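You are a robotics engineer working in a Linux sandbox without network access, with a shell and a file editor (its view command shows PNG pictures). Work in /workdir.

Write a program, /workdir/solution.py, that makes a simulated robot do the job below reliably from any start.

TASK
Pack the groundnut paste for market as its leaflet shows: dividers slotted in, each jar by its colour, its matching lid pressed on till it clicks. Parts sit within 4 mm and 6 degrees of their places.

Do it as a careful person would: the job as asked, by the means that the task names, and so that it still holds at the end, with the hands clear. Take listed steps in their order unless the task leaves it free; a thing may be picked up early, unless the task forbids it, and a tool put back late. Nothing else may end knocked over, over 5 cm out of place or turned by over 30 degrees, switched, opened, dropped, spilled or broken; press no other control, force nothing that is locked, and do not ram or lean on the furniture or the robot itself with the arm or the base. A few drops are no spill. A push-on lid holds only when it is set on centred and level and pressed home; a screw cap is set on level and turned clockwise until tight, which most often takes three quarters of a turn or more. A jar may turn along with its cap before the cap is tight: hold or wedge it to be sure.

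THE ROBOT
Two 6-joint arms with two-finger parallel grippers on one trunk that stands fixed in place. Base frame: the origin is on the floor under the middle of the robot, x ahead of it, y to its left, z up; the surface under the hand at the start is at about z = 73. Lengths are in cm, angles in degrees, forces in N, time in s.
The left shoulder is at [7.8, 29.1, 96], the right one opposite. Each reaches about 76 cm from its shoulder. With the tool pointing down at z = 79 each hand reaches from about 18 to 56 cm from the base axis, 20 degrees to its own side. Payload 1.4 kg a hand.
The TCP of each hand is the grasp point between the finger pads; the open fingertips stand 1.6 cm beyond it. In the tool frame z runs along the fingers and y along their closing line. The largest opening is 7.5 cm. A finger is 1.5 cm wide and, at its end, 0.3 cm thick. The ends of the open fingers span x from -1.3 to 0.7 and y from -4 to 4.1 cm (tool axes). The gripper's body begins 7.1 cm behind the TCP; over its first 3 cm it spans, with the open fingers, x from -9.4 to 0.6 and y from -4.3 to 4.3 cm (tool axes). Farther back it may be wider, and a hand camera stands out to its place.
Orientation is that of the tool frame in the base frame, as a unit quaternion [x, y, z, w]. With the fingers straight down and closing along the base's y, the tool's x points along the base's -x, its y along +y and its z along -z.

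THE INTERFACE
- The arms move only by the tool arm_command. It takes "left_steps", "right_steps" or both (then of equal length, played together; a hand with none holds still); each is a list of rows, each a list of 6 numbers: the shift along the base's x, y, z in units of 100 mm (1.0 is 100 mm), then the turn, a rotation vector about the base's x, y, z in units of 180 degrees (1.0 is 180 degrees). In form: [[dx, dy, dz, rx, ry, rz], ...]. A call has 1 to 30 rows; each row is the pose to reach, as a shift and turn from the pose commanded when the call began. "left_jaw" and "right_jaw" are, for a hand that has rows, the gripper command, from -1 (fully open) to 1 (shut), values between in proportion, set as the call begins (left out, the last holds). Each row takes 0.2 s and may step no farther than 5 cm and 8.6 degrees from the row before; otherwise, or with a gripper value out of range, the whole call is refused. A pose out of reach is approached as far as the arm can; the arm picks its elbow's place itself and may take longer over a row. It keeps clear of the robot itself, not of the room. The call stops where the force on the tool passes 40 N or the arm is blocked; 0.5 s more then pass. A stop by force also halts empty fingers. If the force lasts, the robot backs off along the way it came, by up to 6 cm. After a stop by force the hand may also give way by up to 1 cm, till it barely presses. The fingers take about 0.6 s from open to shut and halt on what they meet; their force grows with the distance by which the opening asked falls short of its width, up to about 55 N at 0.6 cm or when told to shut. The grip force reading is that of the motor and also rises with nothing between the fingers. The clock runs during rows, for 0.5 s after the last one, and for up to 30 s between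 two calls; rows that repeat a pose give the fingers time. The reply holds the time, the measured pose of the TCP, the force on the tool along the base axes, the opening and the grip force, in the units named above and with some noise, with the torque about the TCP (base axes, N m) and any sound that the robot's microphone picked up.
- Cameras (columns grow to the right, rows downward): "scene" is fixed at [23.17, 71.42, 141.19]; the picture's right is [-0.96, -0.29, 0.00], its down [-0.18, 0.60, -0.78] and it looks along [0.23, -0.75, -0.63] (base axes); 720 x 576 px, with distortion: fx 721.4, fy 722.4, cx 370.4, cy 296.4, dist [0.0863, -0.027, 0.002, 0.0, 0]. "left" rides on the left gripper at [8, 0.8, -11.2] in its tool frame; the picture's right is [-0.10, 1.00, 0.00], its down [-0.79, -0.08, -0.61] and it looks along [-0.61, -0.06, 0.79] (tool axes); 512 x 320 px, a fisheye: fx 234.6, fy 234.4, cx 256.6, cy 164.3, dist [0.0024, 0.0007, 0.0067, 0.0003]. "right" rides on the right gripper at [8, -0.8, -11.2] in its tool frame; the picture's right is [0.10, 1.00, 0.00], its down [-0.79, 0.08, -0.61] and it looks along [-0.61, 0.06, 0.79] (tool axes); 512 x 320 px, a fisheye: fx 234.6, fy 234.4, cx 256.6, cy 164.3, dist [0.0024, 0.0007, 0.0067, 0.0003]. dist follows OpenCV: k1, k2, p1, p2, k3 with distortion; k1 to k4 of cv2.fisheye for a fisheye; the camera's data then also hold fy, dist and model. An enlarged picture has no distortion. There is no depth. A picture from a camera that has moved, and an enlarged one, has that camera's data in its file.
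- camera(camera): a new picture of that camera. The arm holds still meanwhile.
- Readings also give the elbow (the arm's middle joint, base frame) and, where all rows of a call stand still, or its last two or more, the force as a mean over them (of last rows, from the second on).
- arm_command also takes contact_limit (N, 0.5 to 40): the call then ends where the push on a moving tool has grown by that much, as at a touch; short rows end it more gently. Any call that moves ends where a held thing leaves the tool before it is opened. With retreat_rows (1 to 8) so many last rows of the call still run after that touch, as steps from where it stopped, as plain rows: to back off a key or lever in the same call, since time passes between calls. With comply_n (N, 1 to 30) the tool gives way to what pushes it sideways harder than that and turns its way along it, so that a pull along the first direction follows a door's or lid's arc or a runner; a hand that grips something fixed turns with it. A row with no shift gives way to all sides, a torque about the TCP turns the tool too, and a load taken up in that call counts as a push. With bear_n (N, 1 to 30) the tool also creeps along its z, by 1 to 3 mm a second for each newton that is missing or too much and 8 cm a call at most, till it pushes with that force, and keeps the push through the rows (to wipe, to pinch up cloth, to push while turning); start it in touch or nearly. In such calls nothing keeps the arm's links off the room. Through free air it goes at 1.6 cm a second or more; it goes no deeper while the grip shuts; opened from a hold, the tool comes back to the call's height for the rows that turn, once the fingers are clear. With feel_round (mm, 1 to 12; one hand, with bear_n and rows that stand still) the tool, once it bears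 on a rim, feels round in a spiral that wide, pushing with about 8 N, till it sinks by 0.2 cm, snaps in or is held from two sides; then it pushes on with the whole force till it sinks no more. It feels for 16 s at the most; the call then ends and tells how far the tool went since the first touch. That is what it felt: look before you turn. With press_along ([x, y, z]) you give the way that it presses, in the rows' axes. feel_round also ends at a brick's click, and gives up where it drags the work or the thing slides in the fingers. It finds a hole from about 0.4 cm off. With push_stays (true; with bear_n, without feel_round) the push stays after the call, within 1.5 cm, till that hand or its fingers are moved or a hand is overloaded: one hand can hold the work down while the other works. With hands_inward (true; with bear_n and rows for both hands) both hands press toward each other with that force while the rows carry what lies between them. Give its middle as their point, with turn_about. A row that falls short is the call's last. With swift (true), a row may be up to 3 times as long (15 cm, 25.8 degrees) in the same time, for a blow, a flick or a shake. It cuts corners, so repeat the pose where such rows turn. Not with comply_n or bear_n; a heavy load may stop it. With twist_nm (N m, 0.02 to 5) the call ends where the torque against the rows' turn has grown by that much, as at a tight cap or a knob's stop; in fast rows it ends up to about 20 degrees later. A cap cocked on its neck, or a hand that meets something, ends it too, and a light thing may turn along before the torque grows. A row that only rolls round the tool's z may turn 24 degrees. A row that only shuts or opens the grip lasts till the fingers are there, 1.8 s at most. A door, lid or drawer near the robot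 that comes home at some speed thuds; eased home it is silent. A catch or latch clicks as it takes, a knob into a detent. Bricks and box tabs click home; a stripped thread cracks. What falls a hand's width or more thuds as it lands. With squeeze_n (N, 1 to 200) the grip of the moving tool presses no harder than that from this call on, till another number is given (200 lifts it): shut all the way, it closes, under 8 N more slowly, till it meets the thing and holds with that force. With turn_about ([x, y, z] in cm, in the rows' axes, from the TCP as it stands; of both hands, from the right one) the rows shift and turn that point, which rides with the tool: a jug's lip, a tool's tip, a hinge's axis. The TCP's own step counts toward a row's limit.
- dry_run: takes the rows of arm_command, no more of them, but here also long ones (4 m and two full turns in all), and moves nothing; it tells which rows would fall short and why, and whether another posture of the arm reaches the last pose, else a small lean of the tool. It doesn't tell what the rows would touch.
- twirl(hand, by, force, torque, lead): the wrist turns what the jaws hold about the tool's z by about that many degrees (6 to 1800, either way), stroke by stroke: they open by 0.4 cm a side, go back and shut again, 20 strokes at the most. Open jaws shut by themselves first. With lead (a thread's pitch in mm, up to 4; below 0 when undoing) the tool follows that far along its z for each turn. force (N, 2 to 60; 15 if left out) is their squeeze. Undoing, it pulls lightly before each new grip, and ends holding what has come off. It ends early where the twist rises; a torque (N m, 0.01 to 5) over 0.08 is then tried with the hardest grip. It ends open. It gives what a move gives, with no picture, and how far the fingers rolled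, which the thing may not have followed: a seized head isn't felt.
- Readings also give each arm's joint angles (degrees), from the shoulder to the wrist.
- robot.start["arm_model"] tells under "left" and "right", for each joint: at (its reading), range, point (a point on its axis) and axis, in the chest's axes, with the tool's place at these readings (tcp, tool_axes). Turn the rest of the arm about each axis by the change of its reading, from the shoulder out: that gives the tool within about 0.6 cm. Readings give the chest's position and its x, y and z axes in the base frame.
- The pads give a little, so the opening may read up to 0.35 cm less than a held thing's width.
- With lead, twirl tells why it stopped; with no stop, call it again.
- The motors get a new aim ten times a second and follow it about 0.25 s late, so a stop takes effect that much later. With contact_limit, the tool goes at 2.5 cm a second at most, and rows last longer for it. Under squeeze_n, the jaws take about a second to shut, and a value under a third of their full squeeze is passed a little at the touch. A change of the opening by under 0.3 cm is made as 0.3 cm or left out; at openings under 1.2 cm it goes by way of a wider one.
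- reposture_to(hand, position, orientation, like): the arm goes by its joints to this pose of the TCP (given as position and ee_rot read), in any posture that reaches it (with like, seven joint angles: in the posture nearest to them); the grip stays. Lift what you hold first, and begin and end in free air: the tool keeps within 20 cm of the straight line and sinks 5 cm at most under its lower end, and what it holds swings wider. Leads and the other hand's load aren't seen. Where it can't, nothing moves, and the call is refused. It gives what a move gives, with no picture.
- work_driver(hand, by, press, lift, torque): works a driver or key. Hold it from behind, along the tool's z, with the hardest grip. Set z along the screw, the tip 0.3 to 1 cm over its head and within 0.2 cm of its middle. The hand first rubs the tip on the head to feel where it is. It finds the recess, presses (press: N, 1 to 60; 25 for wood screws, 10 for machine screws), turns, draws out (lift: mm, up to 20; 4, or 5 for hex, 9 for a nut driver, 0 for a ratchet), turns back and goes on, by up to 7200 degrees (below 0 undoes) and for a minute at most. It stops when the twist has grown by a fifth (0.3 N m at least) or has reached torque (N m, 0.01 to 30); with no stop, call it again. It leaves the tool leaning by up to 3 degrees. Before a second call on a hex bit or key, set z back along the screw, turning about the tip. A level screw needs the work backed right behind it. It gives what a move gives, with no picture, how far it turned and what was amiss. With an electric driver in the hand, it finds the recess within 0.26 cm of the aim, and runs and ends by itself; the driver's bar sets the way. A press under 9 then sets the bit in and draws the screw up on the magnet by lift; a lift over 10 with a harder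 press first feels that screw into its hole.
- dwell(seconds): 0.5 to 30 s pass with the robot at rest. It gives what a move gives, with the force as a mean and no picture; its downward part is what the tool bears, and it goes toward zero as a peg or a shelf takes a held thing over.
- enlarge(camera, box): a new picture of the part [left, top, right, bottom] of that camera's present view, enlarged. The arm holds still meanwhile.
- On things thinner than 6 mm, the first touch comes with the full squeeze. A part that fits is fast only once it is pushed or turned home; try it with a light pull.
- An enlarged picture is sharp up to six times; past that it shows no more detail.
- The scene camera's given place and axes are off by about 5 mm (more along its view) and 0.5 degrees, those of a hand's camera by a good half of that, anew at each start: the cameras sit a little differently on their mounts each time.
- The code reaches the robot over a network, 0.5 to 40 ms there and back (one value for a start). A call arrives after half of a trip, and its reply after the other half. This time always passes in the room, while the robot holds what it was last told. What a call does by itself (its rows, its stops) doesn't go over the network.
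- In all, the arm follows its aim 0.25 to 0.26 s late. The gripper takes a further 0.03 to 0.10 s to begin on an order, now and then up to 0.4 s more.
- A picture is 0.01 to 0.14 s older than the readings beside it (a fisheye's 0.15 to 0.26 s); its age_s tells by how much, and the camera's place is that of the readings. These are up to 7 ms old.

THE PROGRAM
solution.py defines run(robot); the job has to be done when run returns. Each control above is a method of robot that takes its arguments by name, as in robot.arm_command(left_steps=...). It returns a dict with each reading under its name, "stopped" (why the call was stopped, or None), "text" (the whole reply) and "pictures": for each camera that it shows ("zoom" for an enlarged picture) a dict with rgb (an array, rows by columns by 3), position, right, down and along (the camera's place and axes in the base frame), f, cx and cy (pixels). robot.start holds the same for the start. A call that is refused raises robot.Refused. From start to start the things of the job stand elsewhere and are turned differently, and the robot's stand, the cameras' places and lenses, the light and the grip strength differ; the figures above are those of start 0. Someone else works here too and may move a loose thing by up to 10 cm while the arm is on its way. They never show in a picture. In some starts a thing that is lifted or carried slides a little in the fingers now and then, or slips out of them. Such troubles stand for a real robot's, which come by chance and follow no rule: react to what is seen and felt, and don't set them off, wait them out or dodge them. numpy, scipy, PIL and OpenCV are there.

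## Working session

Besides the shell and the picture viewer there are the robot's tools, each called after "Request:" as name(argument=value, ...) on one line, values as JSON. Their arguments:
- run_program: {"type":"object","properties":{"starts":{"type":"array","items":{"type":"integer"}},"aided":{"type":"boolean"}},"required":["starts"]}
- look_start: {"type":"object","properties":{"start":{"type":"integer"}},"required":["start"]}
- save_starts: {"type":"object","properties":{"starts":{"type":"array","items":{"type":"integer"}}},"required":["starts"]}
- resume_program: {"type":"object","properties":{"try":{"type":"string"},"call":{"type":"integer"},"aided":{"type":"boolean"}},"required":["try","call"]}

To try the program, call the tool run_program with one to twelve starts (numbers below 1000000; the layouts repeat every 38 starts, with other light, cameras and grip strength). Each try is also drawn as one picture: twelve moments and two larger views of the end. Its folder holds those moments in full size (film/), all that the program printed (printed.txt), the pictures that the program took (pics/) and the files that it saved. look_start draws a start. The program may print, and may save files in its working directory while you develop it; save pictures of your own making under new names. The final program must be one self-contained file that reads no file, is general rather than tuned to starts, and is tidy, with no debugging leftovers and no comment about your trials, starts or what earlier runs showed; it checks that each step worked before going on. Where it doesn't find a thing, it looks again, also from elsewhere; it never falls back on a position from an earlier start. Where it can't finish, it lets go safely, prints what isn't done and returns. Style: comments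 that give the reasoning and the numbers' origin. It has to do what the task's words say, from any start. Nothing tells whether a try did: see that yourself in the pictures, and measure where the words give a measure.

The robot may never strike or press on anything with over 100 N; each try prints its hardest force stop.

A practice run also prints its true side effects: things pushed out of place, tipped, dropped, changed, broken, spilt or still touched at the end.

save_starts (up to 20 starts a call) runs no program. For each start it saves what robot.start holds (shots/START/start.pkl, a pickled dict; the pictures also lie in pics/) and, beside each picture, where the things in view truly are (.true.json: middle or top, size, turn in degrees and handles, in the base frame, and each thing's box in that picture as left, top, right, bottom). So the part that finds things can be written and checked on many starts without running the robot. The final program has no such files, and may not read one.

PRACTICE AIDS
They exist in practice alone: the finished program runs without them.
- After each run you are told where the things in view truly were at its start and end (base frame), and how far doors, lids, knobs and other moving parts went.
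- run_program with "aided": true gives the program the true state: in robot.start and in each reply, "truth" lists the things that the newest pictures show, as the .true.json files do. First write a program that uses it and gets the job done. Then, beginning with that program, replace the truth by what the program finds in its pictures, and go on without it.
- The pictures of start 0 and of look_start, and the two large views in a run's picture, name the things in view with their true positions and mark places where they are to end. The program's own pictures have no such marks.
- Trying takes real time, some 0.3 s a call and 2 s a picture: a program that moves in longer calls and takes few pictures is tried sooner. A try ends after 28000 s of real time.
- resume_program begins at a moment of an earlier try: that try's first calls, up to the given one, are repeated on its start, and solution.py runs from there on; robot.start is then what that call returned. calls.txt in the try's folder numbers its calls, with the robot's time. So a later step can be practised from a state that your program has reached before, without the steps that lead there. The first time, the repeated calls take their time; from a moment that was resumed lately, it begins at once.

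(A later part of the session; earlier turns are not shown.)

```bash
cd /workdir/dev; cat src/00_head.py src/10_geom.py src/20_shapes.py
```

```text
"""Pack a market crate of groundnut paste as its leaflet shows.

The order is the leaflet's: the long divider, the two short ones, the red jars
along the red wall, the yellow jars along the yellow wall, the red lids, the
yellow lids.

The slots leave 1 mm of play, while the hands truly lie up to 1 cm and 6 degrees
from their readings. So the scene camera only gives a rough map, and every grasp
and every setting down is steered by the hand's own camera, which sees the held
part and its place in one picture. Lengths are in cm and angles in degrees.
"""
import contextlib
import copy
import itertools

import cv2
import numpy as np
from scipy.optimize import linear_sum_assignment
from scipy.spatial import ConvexHull
from scipy.spatial.transform import Rotation


# ---------------------------------------------------------------------------
# Rigid poses, as 4 x 4 matrices
# ---------------------------------------------------------------------------

UP = np.array([0.0, 0.0, 1.0])
inv, norm = np.linalg.inv, np.linalg.norm


def sin(angle):
    return np.sin(np.radians(angle))


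def cos(angle):
    return np.cos(np.radians(angle))


def wrap(angle):
    return (angle + 180.0) % 360.0 - 180.0


def bearing(v):
    return np.degrees(np.arctan2(v[1], v[0]))


def toward(angle):
    return np.array([cos(angle), sin(angle), 0.0])


def unit(v):
    return v / np.maximum(norm(v, axis=-1, keepdims=True), 1e-9)


def turn(axis, angle):
    """Rotation matrix about the x, y or z axis (0, 1 or 2)."""
    i, j = (axis + 1) % 3, (axis + 2) % 3
    R = np.eye(3)
    R[i, i] = R[j, j] = cos(angle)
    R[j, i] = sin(angle)
    R[i, j] = -R[j, i]
    return R


def rotation(vector):
    return Rotation.from_rotvec(vector, degrees=True).as_matrix()


def rotvec(R):
    return Rotation.from_matrix(R).as_rotvec(degrees=True)


def pose(p=(0, 0, 0), R=np.eye(3)):
    T = np.eye(4)
    T[:3, :3], T[:3, 3] = R, p
    return T


def flat(x, y, z, yaw=0.0):
    return pose((x, y, z), turn(2, yaw))


def apply(T, points):
    return np.asarray(points, float) @ T[:3, :3].T + T[:3, 3]


def shifted(T, shift):
    return pose(shift) @ T


def raised(T, height):
    return shifted(T, UP * height)


def yaw_of(T):
    return bearing(T[:3, 0])


def tilt_of(T):
    return np.degrees(np.arccos(np.clip(T[2, 2], -1, 1)))


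def twist(v, pivot):
    """The motion that turns by v[:3] about the pivot and shifts by v[3:]."""
    R = rotation(v[:3])
    return pose(pivot + v[3:] - R @ pivot, R)


def between(A, B, t):
    R = rotation(t * rotvec(B[:3, :3] @ A[:3, :3].T)) @ A[:3, :3]
    return pose(A[:3, 3] + t * (B[:3, 3] - A[:3, 3]), R)


def gap(A, B):
    """Distance and angle between two poses."""
    return norm(B[:3, 3] - A[:3, 3]), norm(rotvec(B[:3, :3] @ A[:3, :3].T))


def righting(axis):
    """The smallest rotation that sets this axis upright."""
    about = np.cross(axis, UP)
    return rotation(unit(about) * np.degrees(np.arctan2(norm(about), axis[2])))


# ---------------------------------------------------------------------------
# Solids: each can be hit by rays and can list points along its edges
# ---------------------------------------------------------------------------

EDGE_STEP = 0.45


class Block:
    """A convex solid with flat faces, whose edges are rounded by `bevel`.

    With a `seam` of 1 or -1 its top or bottom face joins another block without a visible edge.
    """

    def __init__(self, corners, stuff, bevel=0.0, seam=0):
        self.corners = np.array(corners, float)
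        self.stuff = self.top = stuff
        self.planes = np.unique(ConvexHull(self.corners).equations.round(6), axis=0)
        on = abs(self.corners @ self.planes[:, :3].T + self.planes[:, 3]) < 1e-4
        rows = []
        for a, b in itertools.combinations(range(len(self.corners)), 2):
            faces = self.planes[on[a] & on[b], :3]
            if len(faces) == 2 and faces[0] @ faces[1] < 0.9 and (faces[:, 2] * seam).max() < 0.9:
                span = self.corners[b] - self.corners[a]
                n = round(norm(span) / EDGE_STEP)
                # Only the short edges across a board tell where it ends, so they count threefold.
                spots = (np.arange(n) + 0.5) / n if n > 1 else (0.28, 0.5, 0.72)
                rows += [(self.corners[a] + span * spot, unit(span), *faces, np.full(3, bevel)) for spot in spots]
        self._edges = np.array(rows).transpose(1, 0, 2)

    def edges(self, eye):
        """Points, tangents, the normals of the two faces that meet there, and the rounding."""
        return self._edges

    def hit(self, eye, rays):
        """Distance along each ray to the solid (inf for a miss), and the normal there."""
        slope = rays @ self.planes[:, :3].T
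        slope[abs(slope) < 1e-9] = 1e-9
        t = -(self.planes[:, :3] @ eye + self.planes[:, 3]) / slope
        entries = np.where(slope < 0, t, -np.inf)
        enter, leave = entries.max(1), np.where(slope > 0, t, np.inf).min(1)
        return np.where((enter < leave) & (enter > 0), enter, np.inf), self.planes[entries.argmax(1), :3]

    def distance(self, points):
        return (points @ self.planes[:, :3].T + self.planes[:, 3]).max(1)


def box(xs, ys, zs, stuff, bevel=0.0, seam=0):
    return Block(list(itertools.product(xs, ys, zs)), stuff, bevel, seam)


class Drum:
    """An upright cylinder round the z axis."""

    def __init__(self, radius, zs, stuff, top=None, bevel=(0.0, 0.0)):
        self.radius, self.zs, self.stuff, self.top, self.bevel = radius, zs, stuff, top or stuff, bevel
        self.corners = np.array(list(itertools.product((-radius, radius), (-radius, radius), zs)))

    def edges(self, eye):
        around = np.array([toward(a) for a in np.arange(0, 360, 9)])
        rows = [(self.radius * n + z * UP, np.cross(UP, n), n, sign * UP, np.full(3, bevel))
                for z, sign, bevel in zip(self.zs, (-1, 1), self.bevel) for n in around]
        if norm(eye[:2]) > self.radius:
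            half = np.degrees(np.arccos(self.radius / norm(eye[:2])))
            count = round((self.zs[1] - self.zs[0]) / EDGE_STEP)
            for n in (toward(bearing(eye) + half), toward(bearing(eye) - half)):
                for i in range(count):
                    z = self.zs[0] + (self.zs[1] - self.zs[0]) * (i + 0.5) / count
                    rows.append((self.radius * n + z * UP, UP, n, n, np.zeros(3)))
        return np.array(rows).transpose(1, 0, 2)

    def hit(self, eye, rays):
        a = np.maximum((rays[:, :2] ** 2).sum(1), 1e-12)
        b = rays[:, :2] @ eye[:2]
        square = b * b - a * (eye[:2] @ eye[:2] - self.radius ** 2)
        root = np.sqrt(np.maximum(square, 0))
        climb = np.where(abs(rays[:, 2]) < 1e-9, 1e-9, rays[:, 2])
        caps = (np.array(self.zs)[:, None] - eye[2]) / climb
        side, cap = (-b - root) / a, caps.min(0)
        enter, leave = np.maximum(side, cap), np.minimum((-b + root) / a, caps.max(0))
        normal = np.where((cap > side)[:, None], -np.sign(climb)[:, None] * UP,
                          unit((eye + rays * side[:, None]) * [1, 1, 0]))
        return np.where((square > 0) & (enter < leave) & (enter > 0), enter, np.inf), normal

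    def distance(self, points):
        return np.maximum(norm(points[:, :2], axis=1) - self.radius,
                          np.maximum(self.zs[0] - points[:, 2], points[:, 2] - self.zs[1]))


# ---------------------------------------------------------------------------
# The things of the job. Their sizes were measured in enlarged pictures.
# ---------------------------------------------------------------------------

TABLE = 73.0
# The crate: x runs along it, y toward its red wall, z up from the table.
CRATE_X, CRATE_Y, RIM = 10.7, 7.4, 4.6
WALL, LINER, FLOOR, SLOT = 0.6, 0.5, 0.8, 0.8
CROSS_X = 3.3           # the short dividers' slots lie this far from the middle
CELL_X, CELL_Y = 6.6, 3.3
# Dividers: x runs along them, z up from their lower edge.
LONG, SHORT, BOARD, BOARD_H = 20.0, 13.4, 0.6, 3.6
LENGTH = {"long": LONG, "short": SHORT}
RACK_PITCH, RACK_FLOOR = 4.2, 0.8
JAR_R, JAR_H, NECK_R, FOIL_R, SHOULDER, LABEL = 2.7, 6.2, 2.35, 2.17, 4.95, (1.3, 4.55)
LID_R, LID_H = 2.7, 1.6
LID_SEAT = 5.0          # a lid that is home has its lower edge at the jar's shoulder
# The leaflet is an A3 sheet that leans back by 30 degrees; x runs away from the robot.
LEAFLET_Y, LEAFLET_BACK, LEAFLET_H = 21.0, 15.0, 26.0

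# Each stuff's colour as log(R/G) and log(G/B): these hardly change with the
# light, and only the difference between two stuffs is ever used.
STUFFS = {
    "table": (0.28, 0.10), "wood": (0.30, 0.35), "pale": (0.20, 0.30), "red": (1.15, -0.15),
    "yellow": (0.25, 1.45), "paste": (0.48, 0.75), "foil": (0.0, -0.15), "dark": (0.0, -0.15),
    "paper": (0.0, -0.1), "hidden": (0.0, 0.0),
}
STUFF_ID = {name: i for i, name in enumerate(STUFFS)}
CHROMA = np.array(list(STUFFS.values()))


def crate_shape():
    x, y, zs = CRATE_X - WALL, CRATE_Y - WALL, (FLOOR, RIM)
    parts = [box((-CRATE_X, CRATE_X), (-CRATE_Y, CRATE_Y), (0, FLOOR), "wood", 0.05)]
    for s, paint in ((1, "red"), (-1, "yellow")):
        parts.append(box((-CRATE_X, CRATE_X), (s * y, s * CRATE_Y), zs, paint, 0.05))
        parts.append(box((s * x, s * CRATE_X), (-y, y), zs, "wood", 0.05))
        for xs in ((-x, -CROSS_X - SLOT / 2), (-CROSS_X + SLOT / 2, CROSS_X - SLOT / 2), (CROSS_X + SLOT / 2, x)):
            parts.append(box(xs, (s * (y - LINER), s * y), zs, "wood", 0.1))
        for ys in ((LINER - y, -SLOT / 2), (SLOT / 2, y - LINER)):
            parts.append(box((s * (x - LINER), s * x), ys, zs, "wood", 0.1))
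    return parts


def divider_shape(length, stuff="pale"):
    """The long one is notched twice from above, a short one once from below."""
    ys, half, end = (-BOARD / 2, BOARD / 2), BOARD_H / 2, length / 2
    notches, whole, cut, side = ((-CROSS_X, CROSS_X), (0, half), (half, BOARD_H), 1) if length == LONG else \
        ((0,), (half, BOARD_H), (0, half), -1)
    stops = [-end] + [x + s * SLOT / 2 for x in notches for s in (-1, 1)] + [end]
    teeth = [box(xs, ys, cut, stuff, seam=-side) for xs in zip(stops[::2], stops[1::2])]
    return [box((-end, end), ys, whole, stuff, seam=side)] + teeth


def jar_shape(colour):
    return [Drum(JAR_R, (0, LABEL[0]), "paste", bevel=(0.15, 0)), Drum(JAR_R, LABEL, colour),
            Drum(JAR_R, (LABEL[1], SHOULDER), "paste", bevel=(0, 0.2)),
            Drum(NECK_R, (SHOULDER, JAR_H - 0.01), "paste", bevel=(0, 0.2)),
            Drum(FOIL_R, (JAR_H - 0.01, JAR_H), "paste", "foil")]


def lid_shape(colour):
    return [Drum(LID_R, (0, LID_H), colour, bevel=(0.05, 0.1))]


def capped_shape(colour):
    return jar_shape(colour)[:3] + [Drum(LID_R, (LID_SEAT, LID_SEAT + LID_H), colour, bevel=(0.05, 0.1))]


def rack_shape():
    rails = [box((-5, 5), (k * RACK_PITCH + s * 0.4, k * RACK_PITCH + s * 0.9), (RACK_FLOOR, 1.8), "table")
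             for k in (-1, 0, 1) for s in (-1, 1)]
    return [box((-5, 5), (-5.5, 5.5), (0, RACK_FLOOR), "table")] + rails


CRATE = crate_shape()
LEAFLET = [Block([(x, s * LEAFLET_Y, z) for x, z in ((0, 0), (LEAFLET_BACK, 0), (LEAFLET_BACK, LEAFLET_H))
                  for s in (-1, 1)], "paper")]
SHAPES = {"crate": lambda _: CRATE, "leaflet": lambda _: LEAFLET, "rack": lambda _: rack_shape(),
          "long": lambda _: divider_shape(LONG), "short": lambda _: divider_shape(SHORT),
          "jar": jar_shape, "lid": lid_shape, "capped": capped_shape,
          # Only for planning: a piece of the crate's wall, and the room that all jars will take up.
          "wall": lambda _: [], "load": lambda _: []}
ROUND = ("jar", "lid", "capped")
# Plainer solids, for keeping clear of things.
HULLS = {
    "crate": [box((-CRATE_X, CRATE_X), (-CRATE_Y, CRATE_Y), (0, FLOOR), "wood")]
    + [box((-CRATE_X, CRATE_X), (s * CRATE_Y, s * (CRATE_Y - WALL - LINER)), (0, RIM), "wood") for s in (-1, 1)]
    + [box((s * CRATE_X, s * (CRATE_X - WALL - LINER)), (-CRATE_Y, CRATE_Y), (0, RIM), "wood") for s in (-1, 1)],
    "leaflet": LEAFLET,
    "rack": [box((-5, 5), (-5.5, 5.5), (0, 1.8), "wood")],
    "long": [box((-LONG / 2, LONG / 2), (-BOARD / 2, BOARD / 2), (0, BOARD_H), "pale")],
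    "short": [box((-SHORT / 2, SHORT / 2), (-BOARD / 2, BOARD / 2), (0, BOARD_H), "pale")],
    "jar": [Drum(JAR_R, (0, JAR_H), "paste")],
    "lid": [Drum(LID_R, (0, LID_H), "paste")],
    "capped": [Drum(JAR_R, (0, LID_SEAT + LID_H), "paste")],
    "wall": [box((-1, 1), (-0.5, 0.5), (0, RIM), "wood")],
    "load": [box((-CELL_X - JAR_R, CELL_X + JAR_R), (-CELL_Y - JAR_R, CELL_Y + JAR_R), (0, FLOOR + LID_SEAT + LID_H), "paste")],
}


def finger_shape(side, stuff, grow=0.0):
    """A finger in tool axes with its pad on the plane y = 0, as a tip and a root.

    Each level gives z, the far end of the finger along x, and its thickness. A mask
    is grown all round, except for the gap through which a divider's far end shows.
    """
    levels = [(1.55, -0.4, 0.25, -1), (-1.3, -3.1, 0.8, 0), (-5.3, -8.0, 2.4, 2.7), (-6.4, -9.2, 2.4, 2.7)]
    rings = [[(x, side * y, z + (grow if z > 0 else 0)) for x in (0.65 + grow, back - grow) for y in (inner * grow, thick + grow)]
             for z, back, thick, inner in levels]
    return [Block(rings[0] + rings[1], stuff), Block(rings[1] + rings[2] + rings[3], stuff)]


PINCH = (0.0, 0.0, 0.8)     # where the pads meet what they hold
FINGERS = {side: finger_shape(side, "dark") for side in (-1, 1)}
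FINGER_MASKS = {side: finger_shape(side, "hidden", 0.15) for side in (-1, 1)}
PALM_MASK = [box((-9.4, 0.9), (-6.4, 6.4), (-25, -6.0), "hidden")]


def hand_mask(tool, opening):
    """The bodies by which a hand hides things from its own camera."""
    return [(tool, PALM_MASK)] + [(tool @ pose((0, s * opening / 2, 0)), FINGER_MASKS[s]) for s in (-1, 1)]
```

```bash
cd /workdir/dev; cat src/40_arm.py
```

```text
# ---------------------------------------------------------------------------
# An arm. Its joints are: swing, shoulder, elbow, wrist pitch, wrist side, roll.
# The lengths and ranges are those of robot.start["arm_model"].
# ---------------------------------------------------------------------------

UPPER_ARM, FOREARM, WRIST, STRAIGHT = 26.4, 25.22, 7.4, 13.76
TOOL_FROM_WRIST = np.array([4.4, 0.0, 16.63])
DOWN = np.diag([-1.0, 1.0, -1.0])
# The ranges less some room for the dither; the elbow stays well short of straight.
LOWEST = np.array([-120.0, -60.0, 29.0, -85.0, -80.0, -115.0])
HIGHEST = np.array([120.0, 110.0, 165.0, 85.0, 80.0, 115.0])
# Friction holds each joint until its command is about this far off. The signs
# make the joints' swings cancel at the tool, so that dithered rows stay short.
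DEAD_BAND = np.array([0.55, 2.2, -1.6, -1.3, -1.1, 0.8])
# The joints are springs; these rates (N m per degree) make the read force match the one asked for.
STIFFNESS = np.radians([80.0, 80.0, 80.0, 10.0, 10.0, 10.0])
FULL_OPENING = 7.5
# The part of a hand's picture that shows the fingers, what they hold and what lies round it.
AT_THE_FINGERS = [106, 0, 406, 260]


def shoulder(side):
    return np.array([6.0, 30.0 * side, 96.0])


def forward(side, q):
    a, b, c = np.cumsum(q[1:4])
    out = 2.0 + UPPER_ARM * sin(a) + FOREARM * sin(b - STRAIGHT) + WRIST * sin(c)
    up = UPPER_ARM * cos(a) + FOREARM * cos(b - STRAIGHT) + WRIST * cos(c)
    R = turn(2, q[0]) @ turn(1, c - 180) @ turn(0, q[4]) @ turn(2, q[5]) @ DOWN
    return pose(shoulder(side) + out * toward(q[0]) + up * UP + R @ TOOL_FROM_WRIST, R)


def inverse(side, T, elbow=STRAIGHT):
    """The joints for a tool pose. Where the elbow would have to be straighter than given, the tool falls short."""
    wrist = T[:3, 3] - T[:3, :3] @ TOOL_FROM_WRIST - shoulder(side)
    swing = bearing(wrist)
    M = turn(2, -swing) @ T[:3, :3] @ DOWN
    pitch = 180 + bearing((M[2, 2], M[0, 2]))
    out, up = norm(wrist[:2]) - 2.0 - WRIST * sin(pitch), wrist[2] - WRIST * cos(pitch)
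    bend = np.degrees(np.arccos(np.clip(
        (out ** 2 + up ** 2 - UPPER_ARM ** 2 - FOREARM ** 2) / (2 * UPPER_ARM * FOREARM), -1, cos(elbow - STRAIGHT))))
    a = bearing((up, out)) - bearing((UPPER_ARM + FOREARM * cos(bend), FOREARM * sin(bend)))
    b = bend + STRAIGHT
    return np.array([swing, a, b, pitch - a - b, -np.degrees(np.arcsin(M[1, 2])), bearing((M[1, 1], M[1, 0]))])


def attitude(heading, tilt):
    """Tool axes with a level closing line, the fingers leaning from straight down toward the heading."""
    return turn(2, heading) @ turn(1, -tilt) @ DOWN


class Trouble(Exception):
    """A step did not go as planned; the text says what was seen or felt."""


class Lost(Trouble):
    def __init__(self, thing, text=None):
        super().__init__(text or f"the {thing} is not where it was")
        self.thing = thing


class Arm:
    """Takes and gives true poses: `offsets` holds how far the joints lie from their readings."""

    def __init__(self, robot, name):
        self.robot, self.name, self.side = robot, name, 1 if name == "left" else -1
        self.offsets = np.zeros(6)
        self.snaps = 0
        self.take(robot.start)
        # Where the joints would come to rest without friction; all rows count from here.
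        self.rest, self.unsure = self.joints, 20.0
        self.given_mount = self.mount = inv(self.tool) @ View(robot.start["pictures"][name]).T
        # What it holds, that thing's pose in the tool's frame, and the hold that was planned for it.
        self.held, self.grip, self.hold = None, None, None
        self.views = []     # the latest pictures of a held divider, in the tool's frame

    def take(self, reply):
        R = Rotation.from_quat(reply[self.name + "_ee_rot"]).as_matrix()
        self.joints = inverse(self.side, pose(reply[self.name + "_position"], R))
        self.opening = reply[self.name + "_opening"]
        self.snaps += any("heard" in line and ("snap" in line or "click" in line) for line in reply["text"].splitlines())
        self.reply = reply

    @property
    def tool(self):
        return forward(self.side, self.joints + self.offsets)

    @property
    def aim(self):
        return forward(self.side, self.rest + self.offsets)

    def solve(self, T):
        """The joint readings that come nearest to a pose."""
        return np.clip(inverse(self.side, T, LOWEST[2] + self.offsets[2]) - self.offsets, LOWEST, HIGHEST)

    def slack(self, T):
        """Degrees left to the nearest joint limit; below zero out of reach."""
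        q = inverse(self.side, T) - self.offsets
        return min((q - LOWEST).min(), (HIGHEST - q).min())

    def look(self, wide=False):
        """A picture of the hand's camera, whole or enlarged, with the best known pose of that camera."""
        # The picture is older than its readings, so the elbow must have stopped ringing.
        for _ in range(4):
            before = self.tool
            self.play([self.rest])
            if gap(before, self.tool)[0] < 0.05:
                break
        if wide:
            view = View(self.robot.camera(camera=self.name)["pictures"][self.name])
        else:
            view = View(self.robot.enlarge(camera=self.name, box=AT_THE_FINGERS)["pictures"]["zoom"])
        self.joints = view.joints = inverse(self.side, view.T @ inv(self.given_mount))
        self.place(view)
        return view

    def place(self, view):
        """Brings a view and the held thing in line with what is now known of the arm's errors."""
        tool = forward(self.side, view.joints + self.offsets)
        view.T, view.hand = tool @ self.mount, hand_mask(tool, self.opening)
        if self.held:
            self.held.T = self.tool @ self.grip

    def find_mount(self, views):
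        """The camera sits up to 1 cm off its given mount; its pictures of the open fingers tell how."""
        for view in views:
            view.T, view.hand = self.given_mount, [(np.eye(4), PALM_MASK)]
        fingers = [(pose((0, s * self.opening / 2, 0)), FINGERS[s]) for s in (-1, 1)]
        columns = np.kron(np.eye(2), self.given_mount[:3, :3]) @ spread(0.3, [0.3, 0.3, 0.5])
        fit, _ = best_fit(views, fingers, [], self.given_mount[:3, 3], [columns, 1.5 * columns, 2 * columns], 0.52)
        note("fingers", fit)
        if fit.score < 0.35:
            raise Trouble(f"the {self.name} camera does not show its fingers")
        self.mount = inv(fit.motion) @ self.given_mount

    def play(self, path, opening=None, **options):
        """Runs rows through these joint readings, in as many calls as it takes."""
        if opening is not None:
            options[self.name + "_jaw"] = float(1 - 2 * opening / FULL_OPENING)
        # A row may step 5 cm and 8.6 degrees at most; longer steps are split.
        chain, path = [self.rest] + list(path), []
        for a, b in zip(chain, chain[1:]):
            shift, angle = gap(forward(self.side, a), forward(self.side, b))
            path += list(np.linspace(a, b, int(max(shift / 4.5, angle / 7.8)) + 2)[1:])
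        for first in range(0, len(path), 30):
            part, base = path[first:first + 30], forward(self.side, self.rest)
            options[self.name + "_steps"] = [
                [*((T[:3, 3] - base[:3, 3]) / 10).tolist(), *(rotvec(T[:3, :3] @ base[:3, :3].T) / 180).tolist()]
                for T in (forward(self.side, q) for q in part)]
            try:
                self.take(self.robot.arm_command(**options))
            except self.robot.Refused as refusal:
                raise Trouble(f"a move was refused: {refusal}") from refusal
            if self.reply[self.name + "_joint angles"][3] < STRAIGHT + 3:
                self.unlock()
                raise Trouble(f"the {self.name} elbow locked straight")
            if self.reply["stopped"]:
                self.rest, self.unsure = self.joints, 20.0
                raise Trouble(f"the {self.name} arm was stopped: {self.reply['stopped']}")
            self.rest = part[-1]

    def unlock(self):
        """Rows can't bend an elbow back that has passed through straight; a move by the joints can."""
        q = inverse(self.side, raised(forward(self.side, self.joints), 6), LOWEST[2] + 10)
        T = forward(self.side, q)
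        with contextlib.suppress(self.robot.Refused):
            self.take(self.robot.reposture_to(
                hand=self.name, position=T[:3, 3].tolist(), orientation=Rotation.from_matrix(T[:3, :3]).as_quat().tolist(),
                like=np.insert(q, 2, 0).tolist()))
        self.rest, self.unsure = self.joints, 20.0

    def rows(self, poses, pace):
        """Joint readings along a chain of poses, `pace` cm or 2.5 times as many degrees apart."""
        chain = [self.aim] + list(poses)
        spans = [max(d, a / 2.5) for d, a in map(gap, chain, chain[1:])]
        marks = np.r_[0, np.cumsum(spans) + 1e-6 * np.arange(1, len(chain))]
        path = []
        for mark in np.linspace(0, marks[-1], int(np.ceil(marks[-1] / pace)) + 1)[1:]:
            i = min(np.searchsorted(marks, mark), len(spans))
            T = between(chain[i - 1], chain[i], (mark - marks[i - 1]) / (marks[i] - marks[i - 1]))
            path.append(self.solve(T))
        return path

    def glide(self, poses, pace=2.5, **options):
        """A plain move, which friction leaves up to 1 cm off."""
        path = self.rows(poses, pace)
        self.play(path + path[-1:], **options)
        self.unsure += 0.7

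    def ease(self, goal, pace=0.4, fade=18, free=True, **options):
        """A move that ends within about 1.5 mm sideways and 3 mm in height.

        The commands swing across each joint's dead band, which cancels the friction
        while the joints themselves swing far less, and the swing fades out at the end.
        In free air the arm's resting place then also shows how much it sags.
        """
        shift, angle = gap(self.aim, goal)
        path = self.rows([goal], max(pace, shift / 26, angle / 65))
        moving, fading = [(q, 1.0) for q in path], [(path[-1], size) for size in np.linspace(1.0, 0.3, fade)]
        for part in [moving + fading] if len(path) + fade < 30 else [moving, fading]:
            self.play([q + DEAD_BAND * size * (-1) ** (i // 2) for i, (q, size) in enumerate(part)] + path[-1:], **options)
        if free:
            # A running mean, as the scatter of one move is as large as the sag.
            gain = self.unsure / (self.unsure + 1)
            self.rest, self.unsure = self.rest + gain * (self.joints - self.rest), gain + 0.05

    def bear(self, steps, point, swing=1.0):
        """Dithered rows through (tool pose, downward force in N) at a point of the tool's frame.

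        Merely aiming lower would make the soft arm slide outward on what it meets.
        Here each joint's spring is wound by just its share of a vertical force.
        """
        path = []
        for T, force in steps:
            q = self.solve(T)
            z = [apply(forward(self.side, q + self.offsets + 0.01 * e), point)[2] / 100 for e in np.eye(7, 6)]
            path.append(q + np.subtract(z[6], z[:6]) / np.radians(0.01) * force / STIFFNESS)
        self.play([q + DEAD_BAND * swing * (-1) ** (i // 2) for i, q in enumerate(path)] + path[-1:])

    def jaws(self, opening, rows=3, **options):
        self.play([self.rest] * rows, opening, **options)
```

```bash
cd /workdir/dev; cat src/50_world.py src/60_plan.py
```

```text
# ---------------------------------------------------------------------------
# The map of the bench, and the arms' errors
# ---------------------------------------------------------------------------

# The leaflet's steps: what goes in, and its seats in the crate's frame.
STEPS = [("long", None, [flat(0, 0, FLOOR)]), ("short", None, [flat(x, 0, FLOOR, 90) for x in (-CROSS_X, CROSS_X)])] + [
    (kind, colour, [flat(x, y, z) for x in (-CELL_X, 0, CELL_X)])
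    for kind, z in (("jar", FLOOR), ("lid", FLOOR + LID_SEAT)) for colour, y in (("red", CELL_Y), ("yellow", -CELL_Y))]


class Thing:
    def __init__(self, kind, T, colour=None, carrier=None):
        self.kind, self.colour, self.T = kind, colour, T
        self.solids, self.hull = SHAPES[kind](colour), HULLS[kind]
        self.height = max(solid.corners[:, 2].max() for solid in self.hull)
        self.carrier = carrier      # the rack or the crate that it stands in
        self.seat = None            # the place in the crate's frame that it has been packed into
        self.missing = False        # whether it has to be sought again
        self.fixes = 0              # how often it has been taken up again to be centred

    def __str__(self):
        names = {"long": "long divider", "short": "short divider", "capped": "jar with its lid"}
        return f"{self.colour or ''} {names.get(self.kind, self.kind)}".strip()


def upright(T):
    """The nearest pose that stands on the table."""
    return flat(*T[:2, 3], TABLE, yaw_of(T))


class Bench:
    """Knows where things are, and learns the arms' errors from every sight of the crate.

    A Kalman filter holds the joint offsets of both arms and the crate's x, y and yaw.
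    """

    def __init__(self, robot):
        self.robot = robot
        self.arms = [Arm(robot, "left"), Arm(robot, "right")]
        self.state = np.zeros(15)
        self.cov = np.diag(np.square([1.0, 1.5, 1.5, 3.0, 2.0, 3.5] * 2 + [0.0] * 3))
        for i, arm in enumerate(self.arms):
            arm.offsets = self.state[6 * i:6 * i + 6]
        self.crate, self.things = None, []
        self.home = None                # where the crate stood at first
        self.zone = np.zeros((0, 2))    # where the job's things stood at first

    def all(self, kind, colour=None):
        return [thing for thing in self.things if thing.kind == kind and colour in (None, thing.colour)]

    def loose(self, kind, colour=None):
        return [thing for thing in self.all(kind, colour) if thing.seat is None]

    def packed(self):
        return [thing for thing in self.things if thing.seat is not None and thing.carrier]

    def open_seats(self, kind, seats):
        taken = [thing.seat for thing in self.packed() if thing.kind == kind]
        taken += [thing.seat @ pose(LID_SEAT * UP) for thing in self.all("capped") if kind == "lid"]
        return [seat for seat in seats if all(gap(seat, other)[0] > 1 for other in taken)]

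    def family(self, thing):
        """A thing and all that stands in it."""
        return [thing] + [other for other in self.things if other.carrier is thing]

    def bodies(self, *but):
        return [(thing.T, thing.solids) for thing in self.things if thing not in but]

    def move(self, thing, T):
        motion = T @ inv(thing.T)
        for member in self.family(thing):
            member.T = motion @ member.T

    @contextlib.contextmanager
    def imagine(self, thing, T):
        """Has a thing stand elsewhere on the map for a while."""
        before = thing.T
        self.move(thing, T)
        try:
            yield
        finally:
            self.move(thing, before)

    @contextlib.contextmanager
    def only(self, things):
        """Has the map hold just these things for a while."""
        before, self.things = self.things, things
        try:
            yield
        finally:
            self.things = before

    def put_crate(self, T):
        self.move(self.crate, T)
        self.state[12:] = T[0, 3], T[1, 3], yaw_of(T)

    def loosen_crate(self, shift, angle):
        """The crate may have moved by so much."""
        self.cov[12:, 12:] += np.diag(np.square([shift, shift, angle]))

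    def sight_crate(self, view, arm):
        """Fits the crate, updates the filter and the view, and leaves the crate as this view shows it."""
        arm.place(view)
        self.move(self.crate, flat(*self.state[12:14], TABLE, self.state[14]))
        pivot, first, q = self.crate.T[:3, 3] + RIM * UP, 6 * self.arms.index(arm), view.joints + arm.offsets
        # The twist by which each number of the state would move the crate in the view.
        H = np.zeros((6, 15))
        H[[3, 4, 2], [12, 13, 14]] = 1
        for j, e in enumerate(np.eye(6)):
            M = forward(arm.side, q + 0.01 * e) @ inv(forward(arm.side, q))
            H[:, first + j] = -np.r_[rotvec(M[:3, :3]), apply(M, pivot) - pivot] / 0.01
        # Three cases: the joints' usual play, which no offset explains; more play; a crate that has moved.
        covs, roots = [], []
        for play, shift, angle in ((0.15, 0.05, 0.1), (0.45, 0.2, 0.5), (0.2, 2.0, 6.0)):
            covs.append(self.cov + np.diag(np.square([0.0] * 12 + [shift, shift, angle])))
            roots.append(np.linalg.cholesky(H @ covs[-1] @ H.T + np.diag(np.square([2.5 * play] * 3 + [play] * 3))))
        # Jars hide most of the walls from a low camera, but not the dividers, which sit to within 1 mm.
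        frame = [self.crate] + [thing for thing in self.packed() if thing.kind not in ROUND]
        fit, case = best_fit([view], [(thing.T, thing.solids) for thing in frame], self.bodies(*frame), pivot, roots, 0.62)
        note(f"crate{case}", fit)
        if fit.score < 0.43 or fit.count < 25:
            raise Lost(self.crate)
        seen = inv(view.T) @ fit.motion @ self.crate.T
        gain = covs[case] @ H.T @ inv(roots[case]).T
        self.state += gain @ fit.z
        self.cov = covs[case] - gain @ (np.eye(6) - fit.cov) @ gain.T
        # The offsets change a little with posture and load.
        self.cov[first:first + 6, first:first + 6] += np.eye(6) * 0.05 ** 2
        arm.place(view)
        self.move(self.crate, view.T @ seen)

    def sight(self, views, thing, shift, lean=0.4, lift=0.15):
        """Finds a standing thing again that is known to within about `shift`."""
        family, yaw = self.family(thing), 0 if thing.kind in ROUND else 3
        spreads = [spread([lean, lean, yaw * size], [size, size, lift + size / 5]) for size in (shift, 2 * shift + 0.2)]
        fit, _ = best_fit(views, [(member.T, member.solids) for member in family], self.bodies(*family),
                          thing.T[:3, 3] + UP, spreads, 0.62)
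        note(str(thing), fit)
        # A jar's brown edges hardly show on the table, and in the crate half of them lie in the dark.
        if fit.score < (0.2 if thing.seat is not None else 0.3 if thing.kind == "jar" else 0.45) or fit.count < 12:
            raise Lost(thing)
        self.move(thing, fit.motion @ thing.T)

    def sight_held(self, view, arm, doubt=False):
        """Finds how the held thing sits in the fingers.

        It can slide along the pads and turn about the pinch; the pads keep it from
        leaning toward either of them. A divider is seen edge on, and edges behind
        it can pass for its ends, so a big change is only sought where there is doubt,
        and has to show before three backgrounds.
        """
        thing, across, up = arm.held, np.array([0.0, 1.0, 0.0]), arm.grip[:3, 2]
        if thing.kind in ROUND:
            views, solids, swing = [view.carried(arm.tool, self.bodies(thing))], thing.solids, 0
        else:
            # It may be lighter or darker than what lies behind it, so its colour is left open.
            views = arm.views = arm.views[-2:] + [view.carried(arm.tool, [])]
            solids, swing = divider_shape(LENGTH[thing.kind], "table"), 0.2
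        axes = np.kron(np.eye(2), np.c_[np.cross(across, up), across, up])
        fits = [Fit(views, [(arm.grip, solids)], [], np.array(PINCH), axes @ spread([0, angle, swing], [slide, 0.06, slide]))
                for slide, angle in ((0.08, 1.0), (0.5, 5.0))[:2 if thing.kind in ROUND or doubt and len(views) == 3 else 1]]
        fit = fits[-1] if fits[-1].score > fits[0].score + 0.04 else fits[0]
        note("held " + str(thing), fit, fits)
        arm.grip = fit.motion @ arm.grip
        thing.T = arm.tool @ arm.grip


# ---------------------------------------------------------------------------
# Choosing grasps
# ---------------------------------------------------------------------------

# Per kind: the height of the fingertips over its foot, its width there, and the
# openings to take it and to let it go in the crate.
TIP = {"long": 1.6, "short": 1.6, "jar": 3.9, "lid": 0.45, "capped": LID_SEAT + 0.45, "wall": 2.4}
WIDTH = {"long": BOARD, "short": BOARD, "jar": 2 * JAR_R, "lid": 2 * LID_R, "capped": 2 * LID_R, "wall": WALL + LINER}
TAKE = {"long": 3.6, "short": 3.6, "jar": FULL_OPENING, "lid": FULL_OPENING, "capped": 6.6, "wall": 3.0}
LEAVE = {"long": 1.8, "short": 1.8, "jar": 6.1, "lid": 6.2, "capped": 6.2, "wall": 2.2}
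# Where along a divider it may be taken; a short one has the long one under its middle.
ALONG = {"long": (0.0, -5.0, -7.0), "short": (-2.6,)}
# A lean adds reach, but lowers the camera behind the fingers toward the table.
TILTS = (5, 12, 19, 26, 32, 37, 41, 45, 49, 53, 57, 61, 65)
RELAY_COST = 1.4


def hand_points(opening):
    """Balls that cover a hand, in tool axes: centres and radii. The first 72 are the fingers."""
    levels = np.array([(1.55, -0.4, 0.25), (0.6, -1.3, 0.45), (-0.35, -2.2, 0.6), (-1.3, -3.1, 0.8),
                       (-3.3, -5.6, 1.6), (-5.3, -8.0, 2.4)])
    balls = [(x, s * (opening / 2 + y), z, 0.1 if z > -2 else 0.4) for s in (-1, 1) for z, back, thick in levels
             for x in (0.65, (0.65 + back) / 2, back) for y in (0, thick)]
    half = max(3.7, opening / 2 + 2.6)
    balls += [(x, y, z, 0.6) for x in (0.9, -4.2, -9.4) for y in np.linspace(-half, half, 5) for z in (-6.4, -10)]
    balls += [(4, 0, -11.5, 1.2), (8.2, -0.8, -11.5, 2.0), (8.2, 0.8, -11.5, 2.0), (-4.4, 0, -15, 4.0)]
    return np.array(balls)[:, :3], np.array(balls)[:, 3]


def distance(points, things):
    """How far each point lies from the nearest of the things."""
    gaps = np.full(len(points), np.inf)
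    for thing in things:
        local = apply(inv(thing.T), points)
        for solid in thing.hull:
            gaps = np.minimum(gaps, solid.distance(local))
    return gaps


def room(points, radii, things):
    """The least gap between these balls and the things or the table."""
    return (np.minimum(distance(points, things), points[:, 2] - TABLE) - radii).min()


class Hold:
    """How a hand has a thing at one place. A carry keeps the arm, the lean and the place along a divider."""

    def __init__(self, kind, key, heading):
        self.kind, self.key, self.heading, self.cost = kind, key, heading, np.inf
        self.arm, self.tilt, self.along = key

    def tool(self, T):
        """The tool's pose for the thing standing at T."""
        heading = self.heading
        if self.kind not in ROUND:
            heading += (yaw_of(T) - heading + 90) % 180 - 90
        # The pinch lies 0.8 cm beyond the TCP, and the fingertips' corner is their lowest point.
        spot = apply(T, UP * TIP[self.kind]) + UP * (1.55 * cos(self.tilt) + 0.65 * sin(self.tilt))
        return pose(spot + toward(heading) * (self.along - 0.8 * sin(self.tilt)), attitude(heading, self.tilt))


def best_holds(bench, thing, T, opening, keys=None):
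    """For each arm, lean and place along the thing, the cheapest hold of it at T."""
    points, radii = hand_points(opening)
    # A thing may have been seen a few millimetres too low.
    T = raised(T, max(0, TABLE - T[2, 3]))
    others = [other for other in bench.things if other is not thing and norm(other.T[:2, 3] - T[:2, 3]) < 45]
    itself, best = Thing(thing.kind, T, thing.colour), {}
    sides = np.r_[bench.zone[:, 1], T[1, 3]]
    for key in keys or itertools.product(bench.arms, TILTS, ALONG.get(thing.kind, (0.0,))):
        arm, tilt, along = key
        outward = bearing(T[:3, 3] - shoulder(arm.side))
        headings = outward + np.arange(-90, 91, 10) if thing.kind in ROUND else yaw_of(T) + np.array([0, 180])
        ranked = []
        for heading in headings:
            hold = Hold(thing.kind, key, heading)
            tool = hold.tool(T)
            slack = min(arm.slack(tool), arm.slack(raised(tool, 7)))
            if slack > 0:
                # From a lean of 28 degrees on, the camera looks too flat to judge distance well.
                strain = (abs(tilt - 15) / 25 + max(0, tilt - 28) / 10 + abs(wrap(heading - outward)) / 120
                          + max(0, 15 - slack) / 6)
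                ranked.append((strain + abs(along) / 15, hold, tool))
        for strain, hold, tool in sorted(ranked, key=lambda entry: entry[0]):
            if key in best and strain >= best[key].cost:
                break
            placed = apply(tool, points)
            free = min(room(placed[:72], radii[:72], others) + 0.3, room(placed[72:], radii[72:], others + [itself]))
            # The neighbours' things, which the map lacks, stand as little as 4.5 cm beyond the job's outermost.
            trespass = max((placed[:, 1] + radii).max() - sides.max(), sides.min() - (placed[:, 1] - radii).min())
            hold.cost = strain + 3 * max(0, 0.6 - free) + 0.6 * max(0, trespass - 4)
            if free > 0.1 and (key not in best or hold.cost < best[key].cost):
                best[key] = hold
    return best


def easiest(holds):
    return min(holds.values(), key=lambda hold: hold.cost)


def cheapest(takes, leaves):
    """The best carry between two places, as (cost, hold to take, hold to leave)."""
    pairs = [(takes[key].cost + leaves[key].cost, takes[key], leaves[key]) for key in takes if key in leaves]
    return min(pairs, key=lambda pair: pair[0], default=(np.inf, None, None))


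def free_spots(bench, thing):
    """Places among the job's things with room to set a jar or lid down, the handiest for both arms first."""
    points, fence = GROUND[::4, ::4].reshape(-1, 3), ConvexHull(bench.zone).equations
    points = points[((points[:, :2] @ fence[:, :2].T + fence[:, 2]).max(1) < 0)
                    & (distance(points + UP, [other for other in bench.things if other is not thing]) > JAR_R + 2.2)]
    while len(points):
        spot = points[norm(points[:, :2] - (42, 0), axis=1).argmin()]
        points = points[norm(points - spot, axis=1) > 5]
        yield flat(*spot)


def relay(bench, thing, takes, leaves=None):
    """The best spot on the table at which to change the hold: (cost, hold to take, hold to leave, spot).

    With no seat to go on to, the spot has to suit a time when the crate is full.
    """
    ways = [(np.inf, None, None, None)]
    with bench.only(bench.things + ([] if leaves else [Thing("load", bench.crate.T)])):
        for spot in itertools.islice(free_spots(bench, thing), 14):
            halfway = best_holds(bench, thing, spot, FULL_OPENING)
            cost, first, second = cheapest(takes, halfway)
            if first:
                # Setting down on the bare table needs little care.
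                cost -= 0.7 * second.cost
                ways.append((cost + (cheapest(halfway, leaves)[0] if leaves else easiest(halfway).cost), first, second, spot))
            if sum(way[0] < np.inf for way in ways) == 4:
                break
    return min(ways, key=lambda way: way[0])


def route(bench, thing, takes, leaves):
    """The best next carry toward a seat: (hold to take, hold to leave, spot on the table or None for the seat)."""
    cost, first, second = cheapest(takes, leaves)
    if thing.kind in ROUND and leaves and cost > easiest(takes).cost + easiest(leaves).cost + RELAY_COST + 0.5:
        detour, *way = relay(bench, thing, takes, leaves)
        if detour + RELAY_COST < cost:
            return way
    if not first:
        raise Trouble(f"no hold of the {thing} reaches its place")
    return first, second, None
```

```bash
cd /workdir/dev; cat src/80_skills.py
```

```text
# ---------------------------------------------------------------------------
# Taking and setting down
# ---------------------------------------------------------------------------

# Boards get the full squeeze in any case; 35 N holds a jar and does not dent a lid.
SQUEEZE = {"long": 200, "short": 200, "jar": 35, "lid": 35, "capped": 35, "wall": 35}
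TOP = RIM - FLOOR       # the crate's rim over its floor
NOTCH = 1.6             # a short divider whose notch misses the long one's stands this high
NECK = JAR_H - LID_SEAT  # a lid that misses the jar's neck lies this high


class Jammed(Trouble):
    """The held thing must not be lifted, as the crate would come along."""


def holds(arm, kind):
    """Whether the fingers are shut on such a thing; the pads give by up to 0.35 cm."""
    return abs(arm.opening - WIDTH[kind] + 0.1) < 0.35


def grip(bench, thing, hold):
    """Brings the fingers round a standing thing, looking again at each stage, and shuts them."""
    arm, over = hold.arm, thing.height - TIP[thing.kind]

    def look(target, shift):
        view = arm.look()
        # What stands in the crate has been measured from above, which a flat view could only spoil.
        if thing.carrier is bench.crate:
            bench.sight_crate(view, arm)
        else:
            bench.sight([view], target, shift)
        return view

    call_up(bench, arm)
    travel(arm, raised(hold.tool(thing.T), over + 4), opening=TAKE[thing.kind])
    view = look(thing.carrier or thing, 1.0)
    # The map is a centimetre or two off, too much to thread the fingers between things.
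    for other in bench.things:
        if other is not thing and other.kind in ROUND and not other.carrier and gap(other.T, thing.T)[0] < 14:
            with contextlib.suppress(Lost):
                bench.sight([view], other, 0.8)
    hold = best_holds(bench, thing, thing.T, TAKE[thing.kind], [hold.key]).get(hold.key)
    if not hold:
        raise Trouble(f"the {thing} needs another hold")
    if gap(arm.aim, raised(hold.tool(thing.T), over + 4))[1] > 15:
        travel(arm, raised(hold.tool(thing.T), over + 4))
    arm.ease(raised(hold.tool(thing.T), over + 0.9), pace=0.8, fade=12)
    look(thing, 0.3)
    for _ in range(3):
        arm.ease(hold.tool(thing.T), free=False)
        # The fingers now hide much of it; should it really be gone, they will close on nothing.
        with contextlib.suppress(Lost):
            look(thing, 0.2)
        miss = hold.tool(thing.T)[:3, 3] - arm.tool[:3, 3]
        note("take miss", miss)
        if norm(miss[:2]) < 0.35 and abs(miss[2]) < 0.35:
            break
        arm.unsure += 0.5
        arm.ease(raised(hold.tool(thing.T), 1.2), fade=12)
    else:
        arm.ease(hold.tool(thing.T), free=False)
    arm.jaws(0, rows=7, squeeze_n=SQUEEZE[thing.kind])
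    note("grip", arm.opening)
    if not holds(arm, thing.kind):
        raise Lost(thing, f"the fingers closed to {arm.opening} cm on the {thing}")
    # The pads centre the thing between them and set it square to themselves.
    found = inv(arm.tool) @ thing.T
    up = unit(found[:3, 2] * [1, 0, 1])
    across = np.array([0.0, 1.0 if found[1, 1] > 0 else -1.0, 0.0])
    arm.held, arm.grip, arm.hold = thing, pose(found[:3, 3] * [1, 0, 1], np.c_[np.cross(across, up), across, up]), hold
    thing.carrier, arm.views = None, []
    arm.unsure += 1


def take(bench, thing, hold):
    arm, slotted = hold.arm, thing.carrier is bench.crate and thing.kind not in ROUND
    grip(bench, thing, hold)
    if slotted:
        draw_out(Setting(bench, arm.hold, inv(bench.crate.T) @ raised(upright(thing.T), FLOOR)))
    else:
        arm.ease(raised(arm.tool, 2.2), fade=8)
    bench.sight_held(arm.look(), arm)


def let_go(arm, opening):
    """Opens the fingers and draws them up clear of the thing."""
    thing = arm.held
    arm.jaws(opening)
    arm.held = None
    arm.ease(raised(arm.tool, thing.height - TIP[thing.kind] + 1.2), pace=0.6, fade=4, free=False)


def tool_for(hold, T):
    """The tool's pose that puts the held thing at T, however it has come to sit in the fingers."""
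    held = hold.arm.grip
    turned = T[:3, :3].T @ hold.tool(T)[:3, :3] @ held[:3, :3]
    if hold.kind in ROUND:
        return T @ pose(R=righting(turned[:, 2]) @ turned) @ inv(held)
    return T @ flat(0, 0, 0, 0 if turned[0, 0] > 0 else 180) @ inv(held)


def misfit(thing, T):
    """Where the two ends of a thing's foot lie from their places, in the frame of its place T."""
    ends = np.outer([-0.5, 0.5], [LENGTH.get(thing.kind, 0), 0, 0])
    found = apply(inv(T) @ thing.T, ends)
    return found[np.argsort(found[:, 0])] - ends


def set_down(bench, hold, spot):
    """Stands the held thing on the table."""
    arm, thing = hold.arm, hold.arm.held
    travel(arm, tool_for(hold, raised(spot, 2.5)))
    bench.sight_held(arm.look(), arm)
    arm.ease(tool_for(hold, raised(spot, 1.0)), fade=12)
    # The table's height is known to about 4 mm, and the soft arm only leans on it.
    arm.ease(tool_for(hold, raised(spot, -0.5)), pace=0.15, fade=6, free=False)
    thing.T, thing.seat = upright(arm.tool @ arm.grip), None
    let_go(arm, TAKE[thing.kind])


class Setting:
    """Steers the held thing to its seat in the crate, or onto the jar under that seat."""

    def __init__(self, bench, hold, seat, jar=None):
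        self.bench, self.hold, self.seat, self.jar = bench, hold, seat, jar
        self.arm, self.thing = hold.arm, hold.arm.held
        self.misses = 0

    @property
    def place(self):
        if self.jar:
            return pose(apply(self.jar.T, LID_SEAT * UP), self.bench.crate.T[:3, :3])
        return self.bench.crate.T @ self.seat

    @property
    def misfit(self):
        return misfit(self.thing, self.place)

    @property
    def height(self):
        return self.misfit[:, 2].mean()

    def depths(self):
        """Aims for one try after another; the camera judges least well along its line of sight."""
        ahead = toward(self.hold.heading - yaw_of(self.place))[:2]
        return [depth * ahead for depth in (0, -0.2, 0.2, 0, -0.35, 0.35)]

    def tool(self, height, aside=(0, 0)):
        return tool_for(self.hold, self.place @ pose((*aside, height)))

    def look(self, pushed=False):
        arm = self.arm
        if pushed:
            self.bench.loosen_crate(0.15, 0.5)
        view = arm.look()
        if not holds(arm, self.thing.kind):
            raise Lost(self.thing)
        self.bench.sight_crate(view, arm)
        # In the crate, other edges pass for the held thing's; only a lid stays in plain sight.
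        if pushed and self.thing.kind != "lid":
            arm.views = []
        else:
            # At a flat lean only the near end of a divider shows, which says nothing of its turn.
            self.bench.sight_held(view, arm, doubt=self.misses > 3 and self.hold.tilt < 35)
        # From lower down the lid hides the jar's mouth.
        if self.jar and self.height > NECK + 2:
            with contextlib.suppress(Lost):
                self.bench.sight([view], self.jar, 0.08, lean=0, lift=0)
        note("   misfit", self.misfit.ravel(), round(tilt_of(inv(self.place) @ self.thing.T), 1))

    def arrive(self, height):
        """The first careful move shows how the arm sags here, so it must end 2 cm clear of everything."""
        travel(self.arm, self.tool(max(height + 1.5, CRUISE - self.place[2, 3])))
        self.look()
        self.arm.unsure += 1
        self.lower(height, pace=0.8, fade=14)

    def hover(self, height, aside=(0, 0), within=0.3):
        for _ in range(4):
            self.lower(height, aside, fade=14)
            if abs(self.misfit[:, :2] - aside).max() < within:
                return

    def lower(self, height, aside=(0, 0), free=True, **options):
        self.arm.ease(self.tool(height, aside), free=free, **options)
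        self.look(pushed=not free)

    def bear(self, steps, swing=1.0):
        """Rows through (height, sideways shift, downward force)."""
        self.arm.bear([(self.tool(height, aside), force) for height, aside, force in steps], self.arm.grip[:3, 3], swing)

    def enter(self, mouth, aside):
        """Comes down on an opening at this height; aiming 1 cm too low makes a push of about 2.5 N."""
        self.hover(mouth + 0.9, aside)
        self.bear([(height, aside, 0) for height in np.r_[np.linspace(mouth + 0.7, mouth - 1, 20), [mouth - 1] * 4]])
        self.look(pushed=True)
        return self.height < mouth - 0.5

    def stir(self, mouth, radius):
        """Feels round for an opening that has been missed."""
        heights = np.linspace(max(self.height, mouth), mouth - 1.2, 8).tolist() + [mouth - 1.2] * 20
        self.bear([(height, radius * sin(180 * i / 27) * toward(40 * i)[:2], 0) for i, height in enumerate(heights)])
        self.look(pushed=True)
        return self.height < mouth - 0.5

    def finish(self):
        """Lets go, and looks whether the thing has stayed in its seat."""
        thing, crate = self.thing, self.bench.crate
        thing.carrier, thing.seat = crate, self.seat
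        let_go(self.arm, LEAVE[thing.kind])
        view = self.arm.look()
        self.bench.sight_crate(view, self.arm)
        with contextlib.suppress(Lost):
            self.bench.sight([view], thing, 0.2, lean=0.5)
        ends = misfit(thing, crate.T @ self.seat)
        note("DONE", thing, ends.ravel(), self.arm.reply["clock"])
        if thing.kind not in ROUND:
            if ends[:, 2].max() > 0.35:
                thing.seat = None
                raise Trouble(f"the {thing} stands {ends[:, 2].max():.1f} cm too high")
            thing.T = crate.T @ self.seat


def draw_out(setting):
    """Lifts a divider off or out of its slots. A jammed one would lift the crate, so it has to follow freely."""
    for height in np.arange(setting.height, TOP + 0.3, 1.2) + 1.2:
        setting.arm.ease(setting.tool(height), pace=0.2, fade=4, free=False)
        if setting.arm.aim[2, 3] - setting.arm.tool[2, 3] > 0.9:
            setting.arm.ease(setting.tool(height - 2), pace=0.2, fade=4, free=False)
            raise Jammed(f"the {setting.thing} is jammed")


def slot_in(setting):
    """A divider has 1 mm of play, about as much as the arm's scatter, so it may take some tries.

    Sliding it about on the rim would only drag the light crate along: after a miss it is
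    lifted, and aimed a little away from where it landed and from the end that stood higher.
    Halfway down, a short one's notch has to meet the long one's.
    """
    setting.arrive(TOP + 2.5)
    aside = np.zeros(2)
    for setting.misses in range(1, 21):
        if not setting.enter(TOP, aside):
            ends = setting.misfit
            aside = 0.6 * aside - 0.25 * ends[:, :2].mean(0) + (np.clip(0.25 * (ends[0, 2] - ends[1, 2]), -0.07, 0.07), 0)
        elif setting.thing.kind == "long" or any(setting.stir(NOTCH, radius) for radius in (0, 0.3, 0.5)):
            break
        draw_out(setting)
        # After some misses it is looked at afresh, in case it has slid in the fingers.
        if setting.misses % 4 == 0:
            setting.arrive(TOP + 2.5)
    else:
        raise Trouble(f"the {setting.thing} does not enter its slots")
    for force in (0.5, 4.0):
        heights = np.r_[np.linspace(setting.height, -0.1, 12), [-0.1] * 6]
        setting.bear([(height, (0, 0), push) for height, push in zip(heights, np.linspace(0, force, 18))])
        setting.look(pushed=True)
        if setting.height < 0.35:
            break
    setting.bear([(0, (0, 0), push) for push in np.linspace(force, 0.3, 4)])
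    setting.finish()


def stand_in(setting):
    """A jar has 3 mm of play each way in its cell."""
    setting.arrive(7.0)
    if not any(setting.enter(TOP, aside) for aside in setting.depths()):
        raise Trouble(f"the {setting.thing} does not enter its cell")
    # Where it has got in, it is free to go on straight down.
    aside = np.clip(setting.misfit[0, :2] / 2, -0.15, 0.15)
    for force in (0, 2):
        setting.bear([(height, aside, force) for height in np.r_[np.linspace(setting.height, -0.3, 20), [-0.3] * 4]])
        setting.look(pushed=True)
        if setting.height < 0.35:
            break
    if setting.height > 0.8:
        raise Trouble(f"the {setting.thing} sticks {setting.height:.1f} cm over its place")
    setting.finish()


def centre(setting):
    """Lifts the held jar a little and stands it down again, until it stands in the middle of its cell."""
    aside = np.zeros(2)
    setting.look(pushed=True)
    for attempt in range(4):
        if norm(setting.misfit[0, :2]) < 0.15:
            break
        if attempt:
            aside = np.clip(aside - 0.5 * setting.misfit[0, :2], -0.25, 0.25)
        setting.arm.ease(setting.tool(0.9, aside), fade=8, free=False)
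        setting.lower(-0.2, aside, fade=12, free=False)
    setting.finish()


def press_home(setting):
    """Presses ever harder until the lid snaps. Each press rises and falls within one call, or it would count as blocked."""
    arm, snaps = setting.arm, setting.arm.snaps
    for force in (20, 27, 33, 39):
        setting.bear([(0.1, (0, 0), force * share) for share in np.interp(range(28), (0, 11, 16, 26), (0, 1, 1, 0))], swing=0.6)
        note("press", force, arm.reply[arm.name + "_wrist_force"])
        if arm.snaps > snaps:
            return
    raise Trouble(f"the {setting.thing} does not snap under {force} N")


def cap(setting):
    """Sets the lid on and presses it home; from then on jar and lid are one thing."""
    bench, arm, jar, snaps = setting.bench, setting.arm, setting.jar, setting.arm.snaps
    for aside in setting.depths():
        setting.arrive(NECK + 3.0)
        if setting.enter(NECK, aside) or setting.stir(NECK, 0.6):
            break
        arm.ease(setting.tool(NECK + 1.5), fade=4, free=False)
    else:
        raise Trouble(f"the {setting.thing} does not go on its jar")
    try:
        if arm.snaps == snaps:
            press_home(setting)
    finally:
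        if arm.snaps > snaps:
            capped = Thing("capped", jar.T, jar.colour)
            capped.seat = jar.seat
            bench.things = [thing for thing in bench.things if thing not in (jar, arm.held)] + [capped]
            arm.held, arm.grip = capped, arm.grip @ pose(-LID_SEAT * UP)
            arm.hold = Hold("capped", setting.hold.key, setting.hold.heading)
    centre(Setting(bench, arm.hold, jar.seat))
```

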